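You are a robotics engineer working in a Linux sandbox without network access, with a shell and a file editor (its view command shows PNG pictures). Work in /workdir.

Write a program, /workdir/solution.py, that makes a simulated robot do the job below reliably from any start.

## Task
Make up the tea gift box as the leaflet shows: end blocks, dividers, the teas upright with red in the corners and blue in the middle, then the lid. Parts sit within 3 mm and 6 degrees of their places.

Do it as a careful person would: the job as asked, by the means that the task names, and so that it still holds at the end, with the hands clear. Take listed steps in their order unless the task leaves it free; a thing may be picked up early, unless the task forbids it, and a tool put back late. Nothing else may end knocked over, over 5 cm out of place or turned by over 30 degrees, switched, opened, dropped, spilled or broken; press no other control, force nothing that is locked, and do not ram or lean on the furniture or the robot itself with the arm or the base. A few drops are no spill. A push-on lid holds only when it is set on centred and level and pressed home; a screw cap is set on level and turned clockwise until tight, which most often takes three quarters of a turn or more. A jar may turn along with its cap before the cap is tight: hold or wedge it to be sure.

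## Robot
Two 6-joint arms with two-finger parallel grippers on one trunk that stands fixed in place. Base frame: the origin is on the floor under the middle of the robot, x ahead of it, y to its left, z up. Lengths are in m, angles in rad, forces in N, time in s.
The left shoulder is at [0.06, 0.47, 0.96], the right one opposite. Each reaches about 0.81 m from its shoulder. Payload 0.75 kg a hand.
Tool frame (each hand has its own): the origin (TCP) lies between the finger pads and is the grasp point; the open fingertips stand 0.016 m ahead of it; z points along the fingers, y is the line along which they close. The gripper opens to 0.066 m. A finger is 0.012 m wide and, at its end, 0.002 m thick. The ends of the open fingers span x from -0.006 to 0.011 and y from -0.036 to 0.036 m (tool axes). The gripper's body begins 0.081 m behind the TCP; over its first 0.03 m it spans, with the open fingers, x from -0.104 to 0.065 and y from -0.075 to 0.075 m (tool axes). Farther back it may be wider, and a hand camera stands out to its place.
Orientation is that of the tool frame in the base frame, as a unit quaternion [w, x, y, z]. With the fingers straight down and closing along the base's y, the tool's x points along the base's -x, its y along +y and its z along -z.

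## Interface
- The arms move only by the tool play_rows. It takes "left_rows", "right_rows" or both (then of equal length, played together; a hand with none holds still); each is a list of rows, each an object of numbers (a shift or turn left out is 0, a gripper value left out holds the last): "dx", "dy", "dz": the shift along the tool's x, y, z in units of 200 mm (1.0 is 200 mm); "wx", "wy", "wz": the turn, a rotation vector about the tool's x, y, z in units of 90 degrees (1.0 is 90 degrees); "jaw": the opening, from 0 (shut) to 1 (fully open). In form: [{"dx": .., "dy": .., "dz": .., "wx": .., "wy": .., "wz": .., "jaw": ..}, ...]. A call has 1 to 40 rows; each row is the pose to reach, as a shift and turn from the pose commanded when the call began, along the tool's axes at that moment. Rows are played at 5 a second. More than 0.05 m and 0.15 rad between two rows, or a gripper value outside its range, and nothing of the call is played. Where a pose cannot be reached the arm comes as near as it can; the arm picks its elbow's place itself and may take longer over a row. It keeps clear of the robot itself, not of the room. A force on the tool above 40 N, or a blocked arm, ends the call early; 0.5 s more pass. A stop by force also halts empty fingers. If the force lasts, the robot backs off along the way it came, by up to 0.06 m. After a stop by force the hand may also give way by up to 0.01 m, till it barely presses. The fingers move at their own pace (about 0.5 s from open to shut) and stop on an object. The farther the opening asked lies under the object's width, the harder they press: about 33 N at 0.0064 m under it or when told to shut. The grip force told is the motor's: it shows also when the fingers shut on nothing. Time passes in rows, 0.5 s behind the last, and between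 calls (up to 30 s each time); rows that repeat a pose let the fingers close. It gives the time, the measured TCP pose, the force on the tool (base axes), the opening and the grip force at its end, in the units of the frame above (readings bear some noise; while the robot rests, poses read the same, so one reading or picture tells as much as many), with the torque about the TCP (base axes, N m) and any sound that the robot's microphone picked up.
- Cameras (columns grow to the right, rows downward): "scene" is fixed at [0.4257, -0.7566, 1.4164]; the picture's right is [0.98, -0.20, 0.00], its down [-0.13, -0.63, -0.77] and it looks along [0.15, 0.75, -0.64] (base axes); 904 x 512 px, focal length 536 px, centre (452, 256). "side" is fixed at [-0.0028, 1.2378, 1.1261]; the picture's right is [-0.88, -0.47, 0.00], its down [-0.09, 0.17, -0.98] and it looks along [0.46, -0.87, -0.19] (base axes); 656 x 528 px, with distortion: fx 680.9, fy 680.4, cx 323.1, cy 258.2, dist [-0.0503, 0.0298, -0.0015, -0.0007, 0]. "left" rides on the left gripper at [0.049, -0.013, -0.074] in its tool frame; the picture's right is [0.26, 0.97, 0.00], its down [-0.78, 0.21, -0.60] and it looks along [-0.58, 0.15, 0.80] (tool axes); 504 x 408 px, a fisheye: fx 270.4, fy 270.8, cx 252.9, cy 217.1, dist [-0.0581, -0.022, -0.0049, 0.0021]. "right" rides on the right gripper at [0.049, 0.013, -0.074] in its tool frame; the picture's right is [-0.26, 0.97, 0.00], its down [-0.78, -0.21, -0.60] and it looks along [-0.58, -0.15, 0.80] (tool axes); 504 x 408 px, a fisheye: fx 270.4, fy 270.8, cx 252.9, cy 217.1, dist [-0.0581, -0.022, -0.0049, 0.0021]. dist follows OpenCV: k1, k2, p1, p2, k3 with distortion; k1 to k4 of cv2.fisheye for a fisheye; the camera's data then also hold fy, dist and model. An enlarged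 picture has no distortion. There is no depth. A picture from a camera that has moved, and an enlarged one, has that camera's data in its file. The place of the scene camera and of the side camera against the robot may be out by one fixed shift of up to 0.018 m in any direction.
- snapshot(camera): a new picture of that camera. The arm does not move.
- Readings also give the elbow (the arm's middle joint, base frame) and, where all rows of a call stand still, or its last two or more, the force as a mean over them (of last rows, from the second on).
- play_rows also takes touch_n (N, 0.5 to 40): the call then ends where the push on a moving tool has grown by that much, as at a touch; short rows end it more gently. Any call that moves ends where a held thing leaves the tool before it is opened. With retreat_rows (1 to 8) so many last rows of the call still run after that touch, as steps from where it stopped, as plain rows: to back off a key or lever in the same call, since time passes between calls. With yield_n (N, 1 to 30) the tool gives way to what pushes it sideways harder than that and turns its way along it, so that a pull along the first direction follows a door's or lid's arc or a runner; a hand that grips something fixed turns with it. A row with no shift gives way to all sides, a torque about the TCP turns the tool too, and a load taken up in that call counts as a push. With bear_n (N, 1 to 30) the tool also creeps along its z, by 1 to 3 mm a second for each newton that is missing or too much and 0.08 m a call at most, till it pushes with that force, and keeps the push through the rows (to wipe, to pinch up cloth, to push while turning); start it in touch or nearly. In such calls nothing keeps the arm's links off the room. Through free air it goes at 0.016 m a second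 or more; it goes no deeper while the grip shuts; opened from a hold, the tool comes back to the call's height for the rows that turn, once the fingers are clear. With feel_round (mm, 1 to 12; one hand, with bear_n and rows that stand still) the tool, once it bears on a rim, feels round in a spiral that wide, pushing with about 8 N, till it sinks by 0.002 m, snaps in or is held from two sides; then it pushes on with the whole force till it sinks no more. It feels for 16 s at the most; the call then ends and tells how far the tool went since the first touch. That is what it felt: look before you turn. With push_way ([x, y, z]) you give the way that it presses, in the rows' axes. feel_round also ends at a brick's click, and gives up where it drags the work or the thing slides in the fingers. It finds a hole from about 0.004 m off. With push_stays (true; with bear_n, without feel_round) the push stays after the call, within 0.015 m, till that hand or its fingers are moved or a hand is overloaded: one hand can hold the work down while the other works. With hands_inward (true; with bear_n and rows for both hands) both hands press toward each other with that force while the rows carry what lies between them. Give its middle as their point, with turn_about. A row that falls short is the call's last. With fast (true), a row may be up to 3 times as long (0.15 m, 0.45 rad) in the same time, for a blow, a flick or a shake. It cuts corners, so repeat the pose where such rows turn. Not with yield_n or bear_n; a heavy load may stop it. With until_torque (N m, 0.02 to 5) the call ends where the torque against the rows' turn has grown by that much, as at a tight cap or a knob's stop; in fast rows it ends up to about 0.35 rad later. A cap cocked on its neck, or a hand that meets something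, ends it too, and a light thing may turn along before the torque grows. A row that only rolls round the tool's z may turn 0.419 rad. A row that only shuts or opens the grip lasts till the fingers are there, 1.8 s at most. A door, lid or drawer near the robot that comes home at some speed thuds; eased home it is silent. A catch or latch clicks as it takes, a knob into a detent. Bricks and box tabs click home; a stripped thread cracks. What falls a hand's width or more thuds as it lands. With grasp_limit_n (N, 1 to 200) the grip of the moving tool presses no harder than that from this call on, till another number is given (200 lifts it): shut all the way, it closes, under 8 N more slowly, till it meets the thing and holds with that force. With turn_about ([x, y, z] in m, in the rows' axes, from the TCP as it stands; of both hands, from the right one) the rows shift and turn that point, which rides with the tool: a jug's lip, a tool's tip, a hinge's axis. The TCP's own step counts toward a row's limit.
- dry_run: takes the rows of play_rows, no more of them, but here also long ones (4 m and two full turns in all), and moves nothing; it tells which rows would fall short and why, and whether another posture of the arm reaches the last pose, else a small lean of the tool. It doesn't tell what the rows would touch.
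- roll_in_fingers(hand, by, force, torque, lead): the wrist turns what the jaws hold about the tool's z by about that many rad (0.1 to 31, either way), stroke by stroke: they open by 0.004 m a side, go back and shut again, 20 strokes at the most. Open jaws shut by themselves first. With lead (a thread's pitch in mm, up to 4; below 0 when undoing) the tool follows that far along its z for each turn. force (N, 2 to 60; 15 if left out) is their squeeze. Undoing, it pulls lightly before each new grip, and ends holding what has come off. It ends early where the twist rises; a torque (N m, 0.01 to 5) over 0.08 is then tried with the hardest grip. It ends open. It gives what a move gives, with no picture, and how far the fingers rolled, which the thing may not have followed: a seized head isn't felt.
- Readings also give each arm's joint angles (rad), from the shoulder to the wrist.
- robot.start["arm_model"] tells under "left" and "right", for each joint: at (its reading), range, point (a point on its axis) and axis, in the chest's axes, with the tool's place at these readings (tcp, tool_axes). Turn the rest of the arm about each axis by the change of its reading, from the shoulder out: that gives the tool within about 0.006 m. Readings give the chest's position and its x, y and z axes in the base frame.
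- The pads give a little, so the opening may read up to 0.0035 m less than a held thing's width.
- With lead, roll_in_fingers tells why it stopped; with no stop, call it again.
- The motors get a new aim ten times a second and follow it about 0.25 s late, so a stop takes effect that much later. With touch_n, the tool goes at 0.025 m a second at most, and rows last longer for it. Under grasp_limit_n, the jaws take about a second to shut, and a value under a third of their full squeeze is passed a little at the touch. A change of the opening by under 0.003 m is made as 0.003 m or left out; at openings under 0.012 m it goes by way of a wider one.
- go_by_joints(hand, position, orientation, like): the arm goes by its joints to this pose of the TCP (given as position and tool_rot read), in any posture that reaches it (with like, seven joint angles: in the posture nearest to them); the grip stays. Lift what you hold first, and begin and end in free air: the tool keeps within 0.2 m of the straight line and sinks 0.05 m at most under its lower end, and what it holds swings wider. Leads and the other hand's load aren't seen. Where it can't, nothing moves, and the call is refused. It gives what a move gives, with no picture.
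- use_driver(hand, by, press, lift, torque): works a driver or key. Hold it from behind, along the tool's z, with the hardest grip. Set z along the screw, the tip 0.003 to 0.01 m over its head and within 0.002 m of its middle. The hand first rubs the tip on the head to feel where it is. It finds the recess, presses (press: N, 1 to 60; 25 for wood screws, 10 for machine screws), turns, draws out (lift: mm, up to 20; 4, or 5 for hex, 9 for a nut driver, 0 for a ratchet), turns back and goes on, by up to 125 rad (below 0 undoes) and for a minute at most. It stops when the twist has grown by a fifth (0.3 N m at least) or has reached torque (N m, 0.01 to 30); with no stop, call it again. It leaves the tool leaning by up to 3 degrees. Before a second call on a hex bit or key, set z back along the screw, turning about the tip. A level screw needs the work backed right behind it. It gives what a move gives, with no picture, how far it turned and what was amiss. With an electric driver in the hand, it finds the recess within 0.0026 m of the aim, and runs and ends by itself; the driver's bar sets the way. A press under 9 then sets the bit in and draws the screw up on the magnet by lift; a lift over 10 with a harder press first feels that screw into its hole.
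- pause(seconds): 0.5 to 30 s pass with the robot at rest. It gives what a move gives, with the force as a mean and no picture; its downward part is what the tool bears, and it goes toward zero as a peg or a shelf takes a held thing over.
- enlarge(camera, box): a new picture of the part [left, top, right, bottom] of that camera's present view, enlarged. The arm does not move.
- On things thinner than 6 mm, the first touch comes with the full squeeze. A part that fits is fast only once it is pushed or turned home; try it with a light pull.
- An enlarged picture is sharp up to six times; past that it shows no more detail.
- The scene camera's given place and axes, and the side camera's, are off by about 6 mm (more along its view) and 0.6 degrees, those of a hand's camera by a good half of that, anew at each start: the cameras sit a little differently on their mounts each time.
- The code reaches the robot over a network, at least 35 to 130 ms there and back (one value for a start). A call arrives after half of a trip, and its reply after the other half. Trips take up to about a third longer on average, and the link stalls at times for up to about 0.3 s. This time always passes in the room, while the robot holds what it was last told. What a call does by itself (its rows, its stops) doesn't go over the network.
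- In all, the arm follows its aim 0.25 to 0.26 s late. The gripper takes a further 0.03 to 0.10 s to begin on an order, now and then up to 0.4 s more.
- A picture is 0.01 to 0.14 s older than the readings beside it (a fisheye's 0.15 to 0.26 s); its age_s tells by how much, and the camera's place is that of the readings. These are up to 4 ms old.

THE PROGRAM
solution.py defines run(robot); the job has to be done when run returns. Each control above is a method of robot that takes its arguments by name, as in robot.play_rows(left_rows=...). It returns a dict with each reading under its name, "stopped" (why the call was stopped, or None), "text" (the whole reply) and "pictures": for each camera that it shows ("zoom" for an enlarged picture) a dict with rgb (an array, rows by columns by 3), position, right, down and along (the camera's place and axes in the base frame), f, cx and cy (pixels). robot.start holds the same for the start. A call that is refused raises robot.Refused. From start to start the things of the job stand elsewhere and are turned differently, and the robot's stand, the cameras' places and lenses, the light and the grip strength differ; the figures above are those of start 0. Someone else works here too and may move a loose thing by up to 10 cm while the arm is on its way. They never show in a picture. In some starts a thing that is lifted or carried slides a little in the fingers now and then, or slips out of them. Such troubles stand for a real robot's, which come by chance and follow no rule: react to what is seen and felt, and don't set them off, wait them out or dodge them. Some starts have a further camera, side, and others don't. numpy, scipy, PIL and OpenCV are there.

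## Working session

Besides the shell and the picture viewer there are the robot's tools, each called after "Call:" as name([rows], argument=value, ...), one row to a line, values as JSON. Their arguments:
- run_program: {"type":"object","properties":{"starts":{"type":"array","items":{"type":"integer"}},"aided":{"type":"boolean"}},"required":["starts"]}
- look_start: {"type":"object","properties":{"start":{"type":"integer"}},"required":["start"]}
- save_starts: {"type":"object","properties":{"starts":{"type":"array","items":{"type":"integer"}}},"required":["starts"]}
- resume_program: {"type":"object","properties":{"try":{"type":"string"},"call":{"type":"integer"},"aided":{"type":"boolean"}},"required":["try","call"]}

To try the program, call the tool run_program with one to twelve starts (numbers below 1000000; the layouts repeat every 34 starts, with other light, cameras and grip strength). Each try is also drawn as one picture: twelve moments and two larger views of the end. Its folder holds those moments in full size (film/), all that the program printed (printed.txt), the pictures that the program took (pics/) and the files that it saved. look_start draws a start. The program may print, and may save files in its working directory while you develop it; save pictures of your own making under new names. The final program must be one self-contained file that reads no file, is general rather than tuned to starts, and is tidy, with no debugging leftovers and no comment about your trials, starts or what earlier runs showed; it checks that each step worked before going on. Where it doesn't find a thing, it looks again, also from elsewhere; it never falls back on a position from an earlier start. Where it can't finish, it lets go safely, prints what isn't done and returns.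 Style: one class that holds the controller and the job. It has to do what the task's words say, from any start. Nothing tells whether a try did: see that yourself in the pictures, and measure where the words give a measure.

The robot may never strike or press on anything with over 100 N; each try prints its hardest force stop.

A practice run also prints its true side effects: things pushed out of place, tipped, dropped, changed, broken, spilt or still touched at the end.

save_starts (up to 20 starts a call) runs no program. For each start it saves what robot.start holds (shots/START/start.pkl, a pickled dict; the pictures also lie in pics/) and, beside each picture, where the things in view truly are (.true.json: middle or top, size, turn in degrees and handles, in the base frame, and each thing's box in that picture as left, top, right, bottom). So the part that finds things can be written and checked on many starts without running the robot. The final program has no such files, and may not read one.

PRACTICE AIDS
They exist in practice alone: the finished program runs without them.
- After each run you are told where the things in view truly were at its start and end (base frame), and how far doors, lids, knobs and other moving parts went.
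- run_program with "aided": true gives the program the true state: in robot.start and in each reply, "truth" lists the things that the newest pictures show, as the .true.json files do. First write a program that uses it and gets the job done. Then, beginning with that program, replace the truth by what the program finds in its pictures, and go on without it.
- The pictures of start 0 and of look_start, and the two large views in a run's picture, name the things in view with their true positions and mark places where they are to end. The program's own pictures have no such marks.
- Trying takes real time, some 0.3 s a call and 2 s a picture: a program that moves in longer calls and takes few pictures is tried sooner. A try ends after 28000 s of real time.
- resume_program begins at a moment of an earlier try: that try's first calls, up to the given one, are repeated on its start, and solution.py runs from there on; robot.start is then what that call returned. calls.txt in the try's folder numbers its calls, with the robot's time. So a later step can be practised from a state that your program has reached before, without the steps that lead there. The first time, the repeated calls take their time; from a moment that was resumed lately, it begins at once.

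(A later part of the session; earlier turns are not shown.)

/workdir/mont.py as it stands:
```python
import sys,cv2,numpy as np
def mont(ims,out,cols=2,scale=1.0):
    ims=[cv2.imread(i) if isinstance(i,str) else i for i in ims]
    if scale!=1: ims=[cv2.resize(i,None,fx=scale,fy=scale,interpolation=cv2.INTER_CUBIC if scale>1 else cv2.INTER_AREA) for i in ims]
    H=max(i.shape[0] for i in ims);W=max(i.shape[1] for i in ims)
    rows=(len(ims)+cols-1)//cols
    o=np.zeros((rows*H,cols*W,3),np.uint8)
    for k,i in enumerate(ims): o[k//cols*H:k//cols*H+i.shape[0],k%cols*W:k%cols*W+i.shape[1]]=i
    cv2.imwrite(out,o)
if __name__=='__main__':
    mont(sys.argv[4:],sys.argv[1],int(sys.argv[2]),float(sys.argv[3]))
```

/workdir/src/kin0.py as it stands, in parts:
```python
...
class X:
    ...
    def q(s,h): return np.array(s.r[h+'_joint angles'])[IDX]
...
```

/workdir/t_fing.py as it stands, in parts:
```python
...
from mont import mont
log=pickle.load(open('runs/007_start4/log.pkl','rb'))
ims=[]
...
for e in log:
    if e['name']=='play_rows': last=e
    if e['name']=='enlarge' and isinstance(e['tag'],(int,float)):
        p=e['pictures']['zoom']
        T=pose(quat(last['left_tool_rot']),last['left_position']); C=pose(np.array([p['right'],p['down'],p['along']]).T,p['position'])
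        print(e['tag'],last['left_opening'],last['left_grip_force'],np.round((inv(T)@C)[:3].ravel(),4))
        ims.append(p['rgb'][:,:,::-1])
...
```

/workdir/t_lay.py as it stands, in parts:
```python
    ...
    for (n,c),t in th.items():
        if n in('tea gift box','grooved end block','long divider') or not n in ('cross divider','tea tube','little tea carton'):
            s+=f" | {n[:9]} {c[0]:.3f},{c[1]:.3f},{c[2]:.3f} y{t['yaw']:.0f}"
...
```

```bash
cd /workdir; cat > src/10_geom.py <<'E'
import math
from types import SimpleNamespace as Bag

import cv2
import numpy as np
from scipy.spatial import ConvexHull
from scipy.spatial.transform import Rotation

MM = 1e-3
DEG = math.pi / 180


# ---------------------------------------------------------------- poses (4 x 4 matrices)

def pose(rotation=None, position=(0, 0, 0)):
    T = np.eye(4)
    if rotation is not None:
        T[:3, :3] = rotation
    T[:3, 3] = position
    return T


def shift(x=0.0, y=0.0, z=0.0):
    return pose(None, (x, y, z))


def inv(T):
    return pose(T[:3, :3].T, -T[:3, :3].T @ T[:3, 3])


def apply(T, points):
    return np.asarray(points) @ T[:3, :3].T + T[:3, 3]


def rot(vector):
    return cv2.Rodrigues(np.asarray(vector, float))[0]


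def rot_y(angle):
    c, s = math.cos(angle), math.sin(angle)
    return np.array([[c, 0, s], [0, 1, 0], [-s, 0, c]])


def rot_z(angle):
    c, s = math.cos(angle), math.sin(angle)
    return np.array([[c, -s, 0], [s, c, 0], [0, 0, 1]])


def rotvec(rotation):
    return Rotation.from_matrix(rotation).as_rotvec()


def twist(v):
    """The pose that shifts by v[:3] and turns by the rotation vector v[3:]."""
    return pose(rot(v[3:]), v[:3])


def untwist(T):
    return np.r_[T[:3, 3], rotvec(T[:3, :3])]


def adjoint(T):
    """Takes a small twist in T's own frame to the frame in which T is given."""
    A = np.zeros((6, 6))
    A[:3, :3] = A[3:, 3:] = T[:3, :3]
    A[:3, 3:] = np.cross(T[:3, 3], T[:3, :3].T).T
    return A


def flat(x, y, yaw, z):
    return pose(rot_z(yaw), (x, y, z))


def yaw_of(T):
    return math.atan2(T[1, 0] - T[0, 1], T[0, 0] + T[1, 1])


def wrap(angle, period=2 * math.pi):
    return (angle + period / 2) % period - period / 2


def between(A, B, t):
    turn = rot(t * rotvec(A[:3, :3].T @ B[:3, :3]))
    return pose(A[:3, :3] @ turn, A[:3, 3] + t * (B[:3, 3] - A[:3, 3]))


def gap(A, B):
    """Distance and angle between two poses."""
    return np.linalg.norm(A[:3, 3] - B[:3, 3]), np.linalg.norm(rotvec(A[:3, :3].T @ B[:3, :3]))


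E
cat > src/20_shapes.py <<'E'
# ---------------------------------------------------------------- shapes of the parts
# A shape is a set of convex solids, for occlusion, and of the edges that a camera sees.
# Its origin is in the middle of its foot. Measures are in millimetres until shape() is done.

NONE, GREEN, RED, YELLOW, BLUE, DARK, WHITE, WOOD, HAND = range(9)


def extrude(outline, axis, low, high):
    """Corners and edges of a flat outline drawn out along an axis."""
    a, b = (np.insert(np.array(outline, float), axis, level, axis=1) for level in (low, high))
    edges = np.concatenate([np.stack([a, np.roll(a, 1, 0)], 1), np.stack([b, np.roll(b, 1, 0)], 1),
                            np.stack([a, b], 1)])
    return np.vstack([a, b]), edges


def rectangle(x, y):
    return [(-x, -y), (x, -y), (x, y), (-x, y)]


def circle(radius, count=24):
    angles = np.arange(count) * 2 * math.pi / count
    return radius * np.c_[np.cos(angles), np.sin(angles)]


def cuboid(xs, ys, zs):
    return np.array([(x, y, z) for x in xs for y in ys for z in zs], float)


def shape(solids, edges=(), drums=()):
    """solids: (corners, colour); edges: arrays of end points; drums: (radius, low, high)."""
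    planes = []
    for corners, _ in solids:
        faces = ConvexHull(corners * MM).equations
        planes.append(faces[np.unique(np.round(faces, 6) + 0.0, axis=0, return_index=True)[1]])
    corners = np.vstack([c for c, _ in solids]) * MM
    low, high = corners.min(0), corners.max(0)
    return Bag(planes=np.vstack(planes), starts=np.cumsum([0] + [len(p) for p in planes[:-1]]),
               colours=np.array([c for _, c in solids]), low=low, high=high,
               middle=(low + high) / 2, radius=np.linalg.norm(high - low) / 2,
               edges=np.concatenate(edges) * MM if len(edges) else np.zeros((0, 2, 3)),
               drums=np.array(drums).reshape(-1, 3) * MM)


def box_shape(x=88.5, y=72.5, height=40.0, wall=3.0, floor=3.0):
    solids = [(cuboid((-x + wall, x - wall), (-y + wall, y - wall), (0, floor)), WHITE)]
    for s in (-1, 1):
        solids += [(cuboid((-x, x), (s * y, s * (y - wall)), (0, height)), GREEN),
                   (cuboid((s * x, s * (x - wall)), (-y, y), (0, height)), GREEN)]
    return shape(solids, [extrude(rectangle(x, y), 2, 0, height)[1],
                          extrude(rectangle(x - wall, y - wall), 2, floor, height)[1]])


def block_shape(x=8.0, y=68.5, height=56.0, at=23.5, groove=2.0, depth=5.0):
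    """The grooves are in the face at +x."""
    outline = [(-x, y), (-x, -y), (x, -y)]
    for c in (-at, at):
        outline += [(x, c - groove), (x - depth, c - groove), (x - depth, c + groove), (x, c + groove)]
    solids = [(cuboid((-x, x - depth), (-y, y), (0, height)), DARK)]
    solids += [(cuboid((x - depth, x), ys, (0, height)), DARK)
               for ys in ((-y, -at - groove), (groove - at, at - groove), (at + groove, y))]
    return shape(solids, [extrude(outline + [(x, y)], 2, 0, height)[1]])


def divider_shape(x, slots_up, colour, y=1.5, height=36.0, at=23.5, slot=2.0, bevel=2.0):
    """It runs along x; two slots reach half way in from the top or from the bottom."""
    def place(points):
        return [(a, b if slots_up else height - b) for a, b in points]

    half, solids = height / 2, []
    outline = [(x - bevel, height), (x, height - bevel), (x, bevel), (x - bevel, 0),
               (bevel - x, 0), (-x, bevel), (-x, height - bevel), (bevel - x, height)]
    solids.append(place([(x, half), (x, bevel), (x - bevel, 0), (bevel - x, 0), (-x, bevel), (-x, half)]))
    for c in (-at, at):
        outline += [(c - slot - bevel, height), (c - slot, height - bevel), (c - slot, half),
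                    (c + slot, half), (c + slot, height - bevel), (c + slot + bevel, height)]
    for a, b in ((-x, -at - slot), (slot - at, at - slot), (at + slot, x)):
        solids.append(place([(a, half), (a, height - bevel), (a + bevel, height),
                             (b - bevel, height), (b, height - bevel), (b, half)]))
    return shape([(extrude(s, 1, -y, y)[0], colour) for s in solids], [extrude(place(outline), 1, -y, y)[1]])


def carton_shape(colour, half=20.5, height=52.5):
    corners, edges = extrude(rectangle(half, half), 2, 0, height)
    return shape([(corners, colour)], [edges])


def tube_shape(radius=20.5, height=52.5):
    return shape([(extrude(circle(radius), 2, 0, height)[0], YELLOW)], drums=[(radius, 0, height)])


def lid_shape(x=93.0, y=77.0, height=36.0, knob=10.0, neck=8.0, top=24.0):
    corners, edges = extrude(rectangle(x, y), 2, 0, height)
    return shape([(corners, GREEN), (extrude(circle(knob, 16), 2, height + neck, height + top)[0], WOOD),
                  (extrude(circle(knob * 0.7, 8), 2, height, height + neck)[0], WOOD)],
                 [edges], [(knob, height + neck, height + top)])


def rack_shape(x=84.0, y=64.0, height=22.0):
    corners, edges = extrude(rectangle(x, y), 2, 0, height)
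    return shape([(corners, WOOD)], [edges])


def finger_shape(side, near=(5.0, 0.21), far=(-5.0, -0.3), inner=0.115, outer=(1.2, 0.45)):
    """The finger on the tool's +y or -y side; the origin is on the inner edge of its tip."""
    def level(h, x0, x1, y1):
        return [(x, side * y, -h) for x in (x0, x1) for y in (inner * h, y1)]

    def wedge(h):
        return level(h, far[0] + far[1] * h, near[0] + near[1] * h, outer[0] + outer[1] * h)

    tip, knee = np.array(wedge(0)), np.array(wedge(46))
    edges = np.array([(tip[i], knee[i]) for i in range(4)] + [(tip[0], tip[2]), (tip[2], tip[3])])
    root = np.array(wedge(54) + level(66, -28, 26, 31) + level(76, -28, 27, 31) + level(97, -20, 20, 31))
    return shape([(np.vstack([tip, wedge(54)]), HAND), (root, HAND)], [edges])


E
cat > src/30_vision.py <<'E'
# ---------------------------------------------------------------- seeing shapes in a picture

def colour_maps(rgb):
    """How much each pixel looks like each colour of the parts, from 0 to 1."""
    r, g, b = cv2.split(cv2.GaussianBlur(rgb.astype(np.float32), (0, 0), 0.8))

    def ramp(value, low, high):
        return np.clip((value - low) / (high - low), 0, 1)

    total = r + g + b + 40
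    warm = (r - b) / (r + b + 30)
    yellowish = (g - b) / (g + b + 30)
    reddish = (r - g) / (r + g + 30)
    maps = np.zeros((HAND + 1,) + r.shape, np.float32)
    maps[GREEN] = ramp(-reddish, 0.04, 0.12) * ramp(yellowish, -0.04, 0.0)
    maps[RED] = ramp((r - 2 * g + b) / total, 0.05, 0.15) * ramp(reddish, 0.06, 0.14)
    maps[YELLOW] = ramp(yellowish, 0.24, 0.38) * ramp(reddish, 0.25, 0.17)
    maps[BLUE] = ramp(-yellowish, 0.04, 0.12) * ramp(-warm, 0.1, 0.2)
    maps[DARK] = (ramp(total, 380, 260) * ramp(warm, 0.13, 0.05) * (1 - maps[GREEN]) * (1 - maps[BLUE]))
    maps[WHITE] = ramp(total, 330, 500) * ramp(warm, 0.13, 0.06) * (1 - maps[GREEN]) * (1 - maps[BLUE])
    maps[WOOD] = ramp(warm, 0.16, 0.28) * ramp(reddish, 0.03, 0.08) * (1 - maps[RED])
    return maps


def view_of(picture):
    axes = np.column_stack([picture['right'], picture['down'], picture['along']])
    u, _, vt = np.linalg.svd(axes)
    return Bag(rgb=picture['rgb'], f=picture['f'], centre=np.array([picture['cx'], picture['cy']]) - 0.5,
               size=np.array(picture['rgb'].shape[1::-1]), given=pose(u @ vt, picture['position']),
               maps=colour_maps(picture['rgb']))


def project(view, points):
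    return points[..., :2] / np.maximum(points[..., 2:], 0.005) * view.f + view.centre


def rays(view, pixels):
    return np.concatenate([(pixels - view.centre) / view.f, np.ones_like(pixels[..., :1])], -1)


def inside(view, pixels, margin=0):
    return ((pixels >= margin) & (pixels <= view.size - 1 - margin)).all(-1)


def lookup(image, pixels):
    """The image's values at pixels (an array of any shape by 2), interpolated."""
    count = pixels.size // 2
    grid = np.zeros((-(-max(count, 1) // 1024) * 1024, 2), np.float32)
    grid[:count] = pixels.reshape(-1, 2)
    values = cv2.remap(image, grid.reshape(-1, 1024, 2), None, cv2.INTER_LINEAR)
    return values.reshape(len(grid), -1)[:count].reshape(pixels.shape[:-1] + image.shape[2:])


def cast(items, directions):
    """What rays from the camera meet first: depth, item and colour. items: (shape, pose in the camera)."""
    depth = np.full(len(directions), np.inf)
    owner, colour = np.full(len(directions), -1), np.full(len(directions), NONE)
    units = directions / np.linalg.norm(directions, axis=1, keepdims=True)
    for index, (form, T) in enumerate(items):
        middle = apply(T, form.middle)
        outside = middle @ middle - form.radius ** 2
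        near = np.flatnonzero(units @ middle > math.sqrt(outside)) if outside > 0 else np.arange(len(units))
        if not len(near):
            continue
        normals = form.planes[:, :3] @ T[:3, :3].T
        along = (normals @ directions[near].T).astype(np.float32)
        along[along == 0] = 1e-9
        reach = (normals @ T[:3, 3] - form.planes[:, 3]).astype(np.float32)[:, None] / along
        enter = np.maximum.reduceat(np.where(along < 0, reach, 0), form.starts)
        leave = np.minimum.reduceat(np.where(along > 0, reach, np.inf), form.starts)
        enter[enter >= leave] = np.inf
        first = enter.min(0)
        wins = first < depth[near]
        hit = near[wins]
        depth[hit], owner[hit], colour[hit] = first[wins], index, form.colours[enter.argmin(0)[wins]]
    return depth, owner, colour


def edge_points(form, T, f, spacing):
    """Points along a shape's edges, their tangents and their edges' numbers, in its own frame."""
    eye, edges = inv(T)[:3, 3], [form.edges]
    for radius, low, high in form.drums:
        distance = math.hypot(eye[0], eye[1])
        if distance > radius:
            for angle in math.atan2(eye[1], eye[0]) + np.array([-1, 1]) * math.acos(radius / distance):
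                edges.append([[(radius * math.cos(angle), radius * math.sin(angle), z) for z in (low, high)]])
    edges = np.concatenate(edges)
    spans = edges[:, 1] - edges[:, 0]
    lengths = np.linalg.norm(spans, axis=1)
    step = spacing * max(np.linalg.norm(eye - form.middle), 0.06) / f
    counts = np.round(lengths / step).astype(int)
    number = np.repeat(np.arange(len(edges)), counts)
    fraction = (np.arange(len(number)) - np.repeat(np.cumsum(counts) - counts, counts) + 0.5) / counts[number]
    points = [edges[number, 0] + spans[number] * fraction[:, None]]
    tangents, numbers = [spans[number] / lengths[number, None]], [number]
    for k, (radius, low, high) in enumerate(form.drums):
        ring = circle(1.0, max(16, int(2 * math.pi * radius / step)))
        for j, z in enumerate((low, high)):
            points.append(np.c_[ring * radius, np.full(len(ring), z)])
            tangents.append(np.c_[-ring[:, 1], ring[:, 0], np.zeros(len(ring))])
            numbers.append(len(edges) + 12 * k + 6 * j + np.arange(len(ring)) * 6 // len(ring))
    return np.vstack(points), np.vstack(tangents), np.concatenate(numbers)


def visible_edges(view, items, tracked, spacing=6, margin=0):
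    """The points of the tracked items' edges that the camera should see, and the colours beside them."""
    found = [edge_points(*items[i], view.f, spacing) for i in tracked]
    owner = np.concatenate([np.full(len(p), i) for i, (p, _, _) in zip(tracked, found)])
    local, _, edge = (np.concatenate(column) for column in zip(*found))
    points = np.vstack([apply(items[i][1], p) for i, (p, _, _) in zip(tracked, found)])
    tangents = np.vstack([t @ items[i][1][:3, :3].T for i, (_, t, _) in zip(tracked, found)])
    pixels = project(view, points)
    along = project(view, points + tangents * 1e-4) - pixels
    length = np.linalg.norm(along, axis=1)
    keep = np.flatnonzero((points[:, 2] > 0.02) & inside(view, pixels, 4 - margin)
                          & (length * points[:, 2] > 0.25e-4 * view.f))
    keep = keep[cast(items, rays(view, pixels[keep]))[0] > points[keep, 2] - 0.4 * MM]
    normal = along[keep, ::-1] * (1, -1) / length[keep, None]
    sides = [cast(items, rays(view, pixels[keep] + s * normal)) for s in (-2, 2)]
    return Bag(owner=owner[keep], local=local[keep], edge=edge[keep] + 1000 * owner[keep], point=points[keep],
               pixel=pixels[keep], normal=normal, colours=np.column_stack([s[2] for s in sides]),
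               owners=np.column_stack([s[1] for s in sides]))


def subset(samples, keep):
    return Bag(**{name: column[keep] for name, column in vars(samples).items()})


def pixel_rates(view, points):
    """How pixels move with a small twist of points that are given in the camera's frame: n x 2 x 6."""
    x, y, w = points[:, 0] / points[:, 2], points[:, 1] / points[:, 2], 1 / points[:, 2]
    zero = np.zeros_like(x)
    return view.f * np.stack([np.column_stack([w, zero, -x * w, -x * y, 1 + x * x, -y]),
                              np.column_stack([zero, w, -y * w, -1 - y * y, x * y, x])], 1)


def edge_candidates(view, samples, reach):
    """For each sample the likeliest edges across it: their offsets in pixels and their merits."""
    offsets = np.arange(-reach - 3, reach + 4)
    line = samples.pixel[:, None] + offsets[None, :, None] * samples.normal[:, None]
    aside = (samples.normal[:, ::-1] * (1.5, -1.5))[:, None]
    if not hasattr(view, 'levels'):
        view.levels = cv2.GaussianBlur(np.sqrt(view.rgb.astype(np.float32) + 10), (0, 0), 0.6)
    profile = sum(lookup(view.levels, line + k * aside) for k in (-1, 0, 1)) / 3
    step = profile[:, 2:] - profile[:, :-2]
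    grey = step.mean(2)
    strength = np.sqrt(grey ** 2 + 2 * ((step - grey[..., None]) ** 2).sum(2))
    left, peak, right = strength[:, 1:-3], strength[:, 2:-2], strength[:, 3:-1]
    exact = offsets[3:-3] + 0.5 * (left - right) / np.minimum(left - 2 * peak + right, -1e-6)
    merit = peak ** 2 / (peak ** 2 + 0.5 ** 2) * ((peak > left) & (peak >= right) & (peak > 0.14))
    merit *= inside(view, line[:, 3:-3], 3)
    likeness = np.zeros(line.shape[:2], np.float32)
    for colour in np.unique(samples.colours):
        sign = (samples.colours[:, 1] == colour).astype(int) - (samples.colours[:, 0] == colour)
        rows = np.flatnonzero(sign)
        likeness[rows] += sign[rows, None] * lookup(view.maps[DARK if colour == HAND else colour], line[rows])
    agrees = likeness[:, 5:-1] - likeness[:, 1:-5]
    merit *= np.clip(0.4 + 0.8 * agrees, 0.05, 1)
    best = np.argsort(-merit, axis=1)[:, :5]
    merit = np.take_along_axis(merit, best, 1)
    return np.where(merit > 0, np.take_along_axis(exact, best, 1), 0), merit


E
cat > t_cam.py <<'E'
import pickle,sys,time
for f in('10_geom','20_shapes','30_vision'): exec(open(f'src/{f}.py').read())
from mont import mont
np.set_printoptions(precision=2,suppress=True,linewidth=200)
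SH={'tea gift box':box_shape(),'grooved end block':block_shape(),'long divider':divider_shape(74,True,WHITE),'cross divider':divider_shape(68.5,False,WOOD),'tea tube':tube_shape(),'red':carton_shape(RED),'blue':carton_shape(BLUE)}
FING={s:finger_shape(s) for s in(-1,1)}
def world(truth):
    W=[]
    for i,t in enumerate(truth):
        n=t['name']
        if n=='little tea carton': n='blue' if i==11 else 'red'
        W.append((SH[n],flat(*t['centre'][:2],t['yaw']*DEG,t['foot_top_z'][0])))
    return W
def draw(view,S,col=(255,0,255),im=None,sc=1):
    im=cv2.resize(view.rgb[:,:,::-1],None,fx=sc,fy=sc,interpolation=cv2.INTER_CUBIC) if im is None else im
    for p in S.pixel: cv2.circle(im,(int(((p[0]+.5)*sc-.5)*16),int(((p[1]+.5)*sc-.5)*16)),14,col,-1,cv2.LINE_AA,4)
    return im
def quat(q): return Rotation.from_quat([q[1],q[2],q[3],q[0]]).as_matrix()
def frames(run):
    log=pickle.load(open(run+'/log.pkl','rb')); out=[]; last=None
    for e in log:
        if e['name']=='play_rows': last=e
        if e['name']=='enlarge':
            h=e['args']['camera']; v=view_of(e['pictures']['zoom']); v.hand=h; v.tag=e['tag']; v.last=last
            if h in('left','right'):
                v.tool=pose(quat(last[h+'_tool_rot']),last[h+'_position']); v.open=last[h+'_opening']
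            out.append(v)
    return log[0]['truth'],out
def fingers(TC,opening): return [(FING[s],inv(TC)@shift(.002,s*opening/2,.016)) for s in(-1,1)]
def refine(view,build,n,prior,tracked,sigmas=(6,4,2.5,1.5,1,.7),x=None,keepf=None):
    """build(x)-> items"""
    x=np.zeros(n) if x is None else x.copy()
    for k,sig in enumerate(sigmas):
        items=build(x); S=visible_edges(view,items,tracked)
        S=subset(S,keepf(S) if keepf else (S.colours!=HAND).all(1))
        if len(S.owner)<10: return x,S,0,np.eye(n)
        D=np.zeros((len(items),6,n))
        for j in range(n):
            e=np.zeros(n); e[j]=1e-5; it=build(x+e)
            for i in tracked: D[i,:,j]=untwist(it[i][1]@inv(items[i][1]))/1e-5
        J=np.einsum('nk,nkj->nj',np.einsum('na,nak->nk',S.normal,pixel_rates(view,S.point)),D[S.owner])
        off,mer=edge_candidates(view,S,int(3*sig+2)); d=np.zeros(n)
        for it in range(5):
            r=off-(J@d)[:,None]; w=mer*np.exp(-.5*(r/sig)**2); tot=w.sum(1); w/=(tot+.05)[:,None]
            W=w.sum(1); y=(w*off).sum(1)
            H=J.T@(J*W[:,None])/sig**2+prior
            d=np.linalg.solve(H,J.T@y/sig**2-prior@x)
        x=x+d
    return x,S,tot.sum(),H
def coarse(view,build,n,sd,tracked,mask,rng,N=2500):
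    items=build(np.zeros(n)); S=visible_edges([view][0],[it for it in items if it[0].colours[0]!=HAND],tracked,spacing=9,margin=40)
    idx,col,sg=[],[],[]
    for side in(0,1):
        c=S.colours[:,side]; k=np.flatnonzero((c!=S.colours[:,1-side])&(c!=NONE)&(c!=HAND)); idx+=list(k); col+=list(c[k]); sg+=[2*side-1]*len(k)
    idx,col,sg=map(np.array,(idx,col,sg))
    if len(idx)<20: return np.zeros(n)
    if len(idx)>400: k=rng.choice(len(idx),400,replace=False); idx,col,sg=idx[k],col[k],sg[k]
    D=np.zeros((len(items),6,n))
    for j in range(n):
        e=np.zeros(n); e[j]=1e-5; it=build(e)
        for i in tracked: D[i,:,j]=untwist(it[i][1]@inv(items[i][1]))/1e-5
    P=S.point[idx]; Dp=D[S.owner[idx]]; JP=Dp[:,:3]+np.cross(Dp[:,3:].transpose(0,2,1),P[:,None]).transpose(0,2,1)
    nr=S.normal[idx]*sg[:,None]
    X=rng.normal(size=(N,n))*sd
    for blur,spread in((16,.4),(11,.25),(8,.15),(5,.1),(3.5,.06),(2.5,.03)):
        U=project(view,P+np.einsum('pan,kn->kpa',JP,X)); sc=np.zeros(len(X))
        for c in np.unique(col):
            B=cv2.GaussianBlur(view.maps[c]*mask,(0,0),blur)/(cv2.GaussianBlur(mask,(0,0),blur)+.02)
            G=np.dstack([cv2.Sobel(B,-1,1,0)*mask,cv2.Sobel(B,-1,0,1)*mask])*(blur*2.5/8)
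            k=col==c; sc+=(lookup(G,U[:,k])*nr[k]).sum((1,2))*(.4 if c in(WHITE,WOOD) else 1)
        sc=sc/len(idx)*100-.5*((X/sd)**2).sum(1)*.3
        o=np.argsort(-sc); best=X[o[0]]; E=X[o[:60]]
        X=np.vstack([E,E[rng.integers(0,60,N//2)]+rng.normal(size=(N//2,n))*sd*spread*.5+(E[rng.integers(0,60,N//2)]-E[rng.integers(0,60,N//2)])*.5])
    return best
def mount(v):
    TC=inv(v.tool)@v.given
    build=lambda x: fingers(TC@twist(x),v.open)
    best=None
    for dx in(-4,0,4):
      for dy in(-4,0,4):
        x,S,sc,H=refine(v,build,6,np.diag(1/np.array([.005]*3+[.006]*3)**2),[0,1],sigmas=(10,6,3,1.5,1),x=np.array([dx,dy,0,0,0,0])*MM,keepf=lambda S:S.colours[:,0]!=S.colours[:,1])
        if best is None or sc>best[2]: best=(x,S,sc)
    return TC@twist(best[0]),best
if __name__=='__main__':
    ims=[]
    for run in sys.argv[1:]:
        truth,F=frames(run)
        for h in('left','right'):
            for v in [v for v in F if v.hand==h][4:6]:
                TC,b=mount(v); print(h,TC[:3,3]*1e3,(inv(v.tool)@v.given)[:3,3]*1e3,b[0][3:]/DEG,b[2],len(b[1].owner)); ims.append(draw(v,b[1])[200:])
    mont(ims,'v/a.png',4,1)
E
python3 t_cam.py runs/005_start0 runs/005_start3 runs/005_start13 runs/007_start4
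```

```text
left [ 41.65 -14.38 -72.54] [ 48.88 -12.36 -74.25] [-1.21  1.6  -0.15] 81.3605897646245 141
left [ 42.19 -13.13 -73.64] [ 49.41 -12.71 -74.11] [-1.2   0.88 -0.28] 70.87337173719618 140
right [ 44.54  15.23 -76.94] [ 49.02  12.97 -73.45] [-1.34 -1.14 -0.49] 74.46609156920945 138
right [ 43.97  15.62 -76.39] [ 49.27  12.6  -73.7 ] [-1.11 -1.54 -0.49] 82.26763584760832 139
left [ 48.05  -9.14 -66.17] [ 48.79 -13.25 -74.49] [-1.19 -0.4   0.91] 59.70691183983043 132
left [ 47.82  -9.68 -65.81] [ 48.62 -13.52 -74.11] [-1.29 -0.09  0.89] 81.92704120788281 132
right [ 51.62  16.16 -82.5 ] [ 48.25  12.14 -73.34] [-1.13 -0.59  0.23] 67.93303388522109 132
right [ 50.9   17.17 -81.57] [ 48.46  12.6  -73.59] [-0.93 -1.23 -0.03] 79.69073747653033 132
left [ 48.93 -15.9  -73.17] [ 47.79 -12.91 -73.93] [-1.06  0.99  0.27] 51.984682222471164 134
left [ 48.47 -16.21 -71.4 ] [ 47.84 -12.53 -74.1 ] [-1.26  1.03 -0.12] 45.85278752991657 135
right [ 44.58  13.2  -58.71] [ 48.53  13.37 -73.45] [-1.42 -0.94 -0.68] 40.50378384615408 131
right [ 50.04  10.01 -80.15] [ 48.47  13.19 -73.73] [-0.86 -0.61  0.04] 39.616104292553885 134
left [ 48.04  -9.37 -70.89] [ 48.42 -12.19 -74.33] [-0.84  1.01 -0.06] 59.27308624016396 162
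left [ 48.01  -9.49 -70.48] [ 48.42 -12.19 -74.43] [-0.97  1.05  0.01] 55.397924564311865 153
right [ 46.42   9.55 -67.22] [ 49.2   13.29 -73.7 ] [-0.73  0.15 -0.75] 61.47773710075468 134
right [ 47.04  15.57 -74.93] [ 49.2   13.29 -73.7 ] [-0.01  0.02  0.01] 0.2941295301865697 46
```

View /workdir/v/a.png

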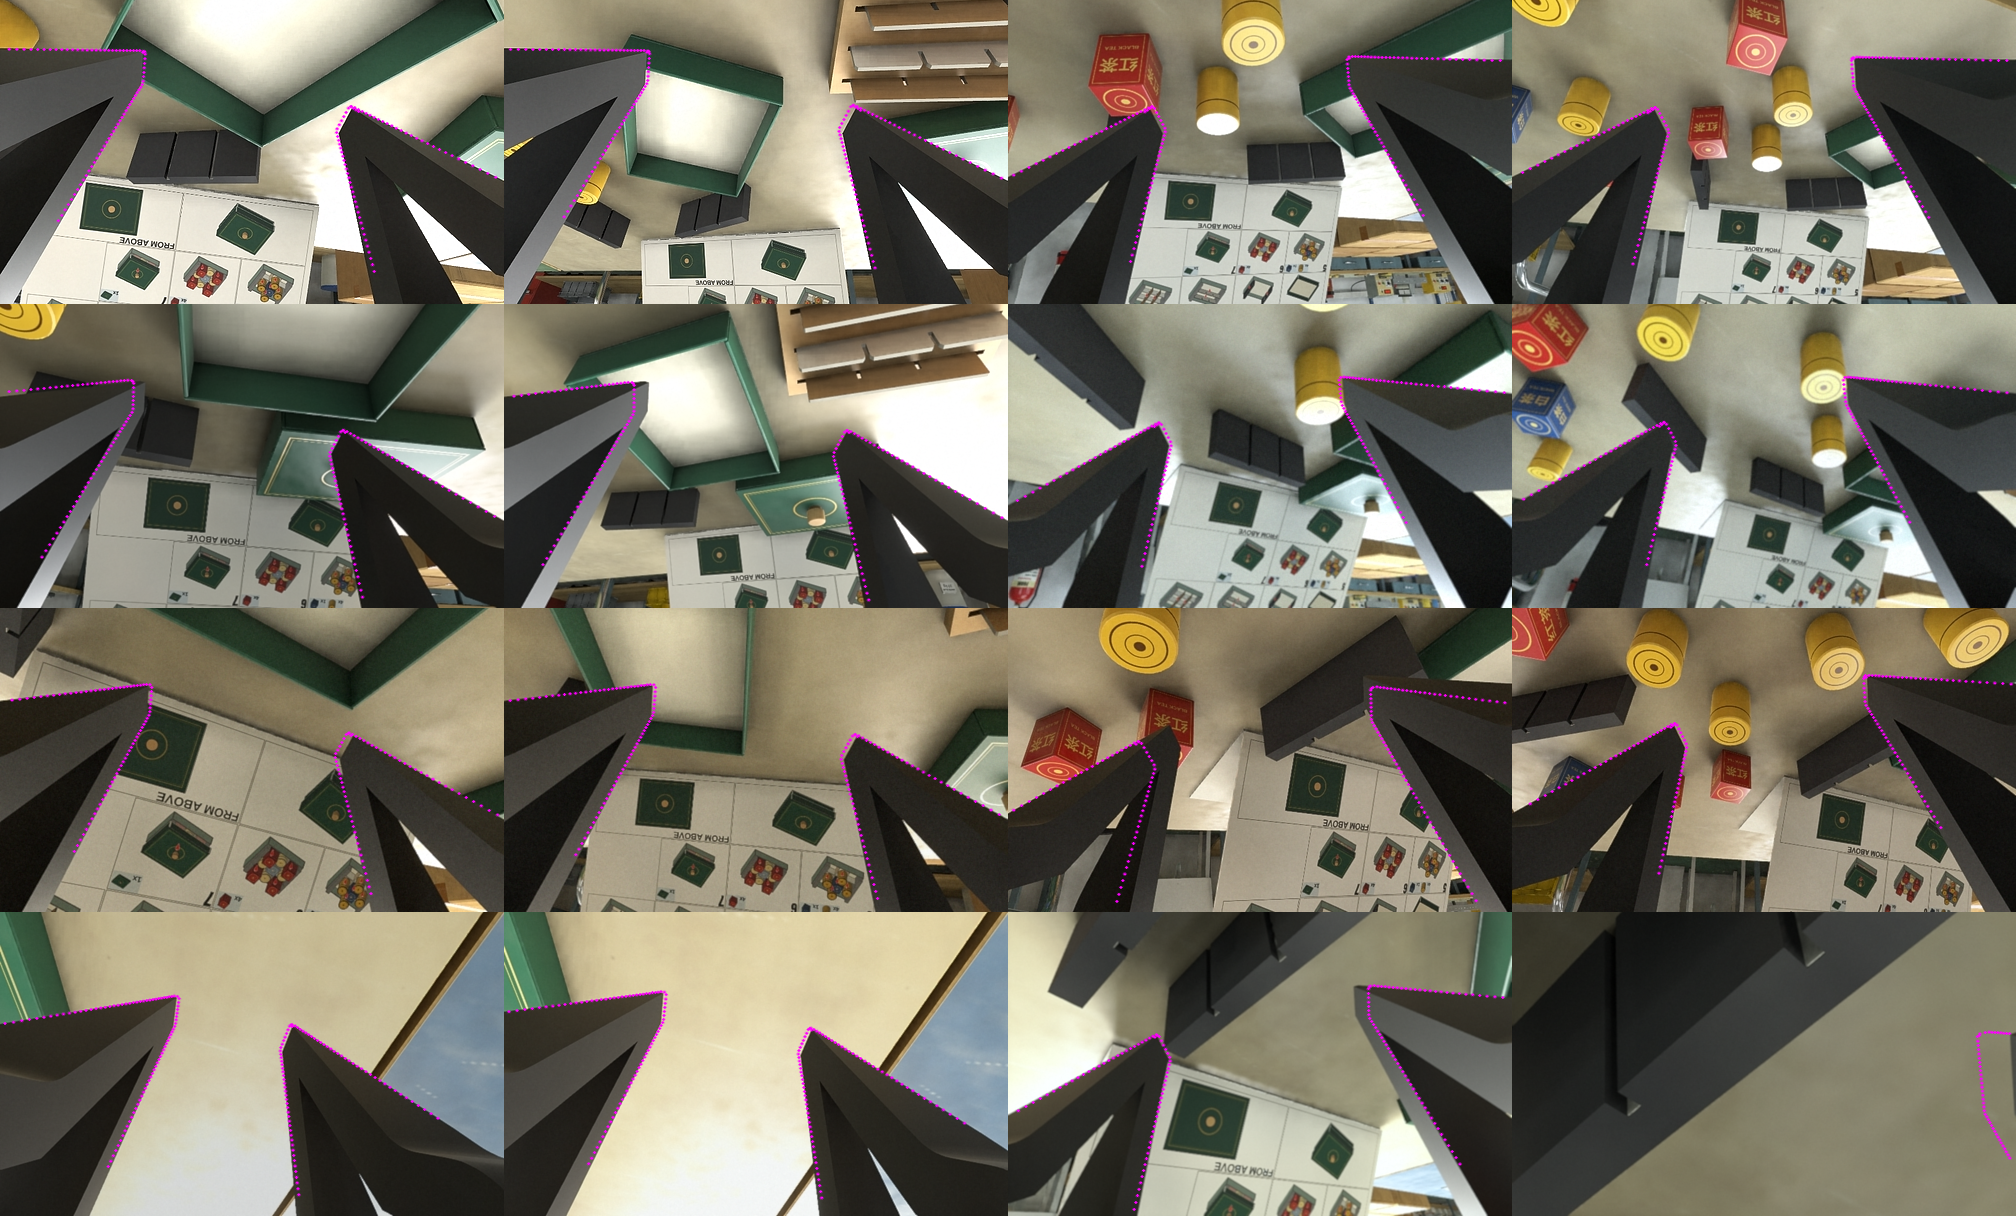

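```bash
cd /workdir; cat > t_fing3.py <<'E'
exec(open('t_cam.py').read().split("if __name__")[0])
groups=[]
for run in('runs/005_start0','runs/005_start3','runs/005_start13'):
    truth,F=frames(run)
    for h in('left','right'):
        G=[v for v in F if v.hand==h]; v=G[0]
        v.rgb=np.median([g.rgb for g in G],0).astype(np.uint8); v.maps=colour_maps(v.rgb); v.TC=np.mean([inv(g.tool)@g.given for g in G],0)
        groups.append([v])
truth,F=frames('runs/007_start4'); G=[v for v in F if v.hand=='left'][2:8]
for v in G: v.TC=inv(v.tool)@v.given
groups.append(G)
p0=np.array([5,.21,-5,-.3,.115,1.2,.45,0]); p=p0.copy(); X=[np.r_[mount(g[0])[1][0][:3],0,0,0] for g in groups]
def fing(p,v,x):
    return [(finger_shape(s,(p[0],p[1]),(-p[0],p[3]),p[4],(p[5],p[6])),inv(v.TC@twist(x))@shift(.002,s*(v.open+p[7]*MM)/2,.016)) for s in(-1,1)]
for sig in(8,6,4,3,2,1.5,1,1,.7,.7):
    n=8+6*len(groups); H=np.zeros((n,n)); g_=np.zeros(n); tot=0
    H[:8,:8]=np.diag(1/np.array([1,.1,1,.1,.01,1,.1,1])**2); g_[:8]=-H[:8,:8]@(p-p0)
    for gi,G in enumerate(groups):
        sl=slice(8+6*gi,14+6*gi); Pr=np.diag(1/np.array([.01]*3+[.0005]*3)**2); H[sl,sl]+=Pr; g_[sl]-=Pr@X[gi]
        for v in G:
            it=fing(p,v,X[gi]); S=visible_edges(v,it,[0,1]); S=subset(S,S.colours[:,0]!=S.colours[:,1])
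            J=np.zeros((len(S.owner),n))
            E=np.array([it[o][0].edges[e%1000] for o,e in zip(S.owner,S.edge)]); fr=np.linalg.norm(S.local-E[:,0],axis=1)/np.linalg.norm(E[:,1]-E[:,0],axis=1)
            def px(it):
                E=np.array([apply(it[o][1],it[o][0].edges[e%1000]) for o,e in zip(S.owner,S.edge)]); return (project(v,E[:,0]+(E[:,1]-E[:,0])*fr[:,None])*S.normal).sum(1)
            b=px(it)
            for j in range(8): e=np.zeros(8); e[j]=1e-3; J[:,j]=(px(fing(p+e,v,X[gi]))-b)/1e-3
            for j in range(6): e=np.zeros(6); e[j]=1e-5; J[:,8+6*gi+j]=(px(fing(p,v,X[gi]+e))-b)/1e-5
            off,mer=edge_candidates(v,S,int(3*sig+2)); w=mer*np.exp(-.5*(off/sig)**2); tot+=w.sum(); w/=(w.sum(1)+.05)[:,None]
            H+=J.T@(J*w.sum(1)[:,None])/sig**2; g_+=J.T@(w*off).sum(1)/sig**2; v.S=S
    d=np.linalg.solve(H,g_); p+=d[:8]; X=[x+d[8+6*i:14+6*i] for i,x in enumerate(X)]
    print(sig,np.round(p,3).tolist(),tot)
for G,x in zip(groups,X): print((G[0].TC@twist(x))[:3,3]*1e3,G[0].TC[:3,3]*1e3,x[3:]/DEG)
mont([draw(G[0],G[0].S)[200:] for G in groups]+[draw(groups[-1][-1],groups[-1][-1].S)[200:]],'v/a.png',4,1)
E
python3 t_fing3.py
```

```text
8 [4.639, 0.223, -5.0, -0.376, 0.115, 0.678, 0.471, 1.619] 1017.7484049914302
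6 [4.784, 0.214, -5.0, -0.394, 0.113, 0.76, 0.465, 1.214] 1204.7542648878084
4 [4.995, 0.202, -5.0, -0.384, 0.109, 0.894, 0.464, 0.594] 1198.5774437064479
3 [5.08, 0.197, -5.0, -0.372, 0.104, 0.941, 0.459, 0.297] 1188.6650963173772
2 [5.102, 0.194, -5.0, -0.361, 0.099, 1.043, 0.458, 0.117] 1163.5932793725365
1.5 [5.094, 0.193, -5.0, -0.359, 0.098, 1.129, 0.456, 0.068] 1155.8825771000597
1 [5.089, 0.194, -5.0, -0.357, 0.098, 1.174, 0.455, 0.073] 1125.2855638174308
1 [5.088, 0.194, -5.0, -0.357, 0.098, 1.18, 0.455, 0.071] 1133.3454842860583
0.7 [5.079, 0.194, -5.0, -0.357, 0.098, 1.224, 0.453, 0.077] 1090.5660449573345
0.7 [5.073, 0.194, -5.0, -0.357, 0.098, 1.257, 0.452, 0.075] 1104.464894924877
[ 40.05 -11.02 -71.49] [ 49.03 -12.69 -74.3 ] [ 0.01  0.03 -0.18]
[ 42.32  12.54 -74.64] [ 49.05  12.6  -73.57] [-0.01 -0.   -0.09]
[ 48.11 -12.26 -72.35] [ 48.75 -13.41 -74.41] [-0.01  0.    0.04]
[ 49.14  14.28 -79.7 ] [ 48.4   12.45 -73.35] [-0.01 -0.01  0.  ]
[ 46.44 -13.9  -69.39] [ 47.99 -12.9  -74.06] [-0.01 -0.   -0.01]
[ 47.65   8.36 -76.98] [ 48.48  13.26 -73.52] [ 0.01 -0.02  0.02]
[ 45.66  -7.26 -67.49] [ 48.32 -12.19 -74.33] [0.01 0.01 0.01]
```

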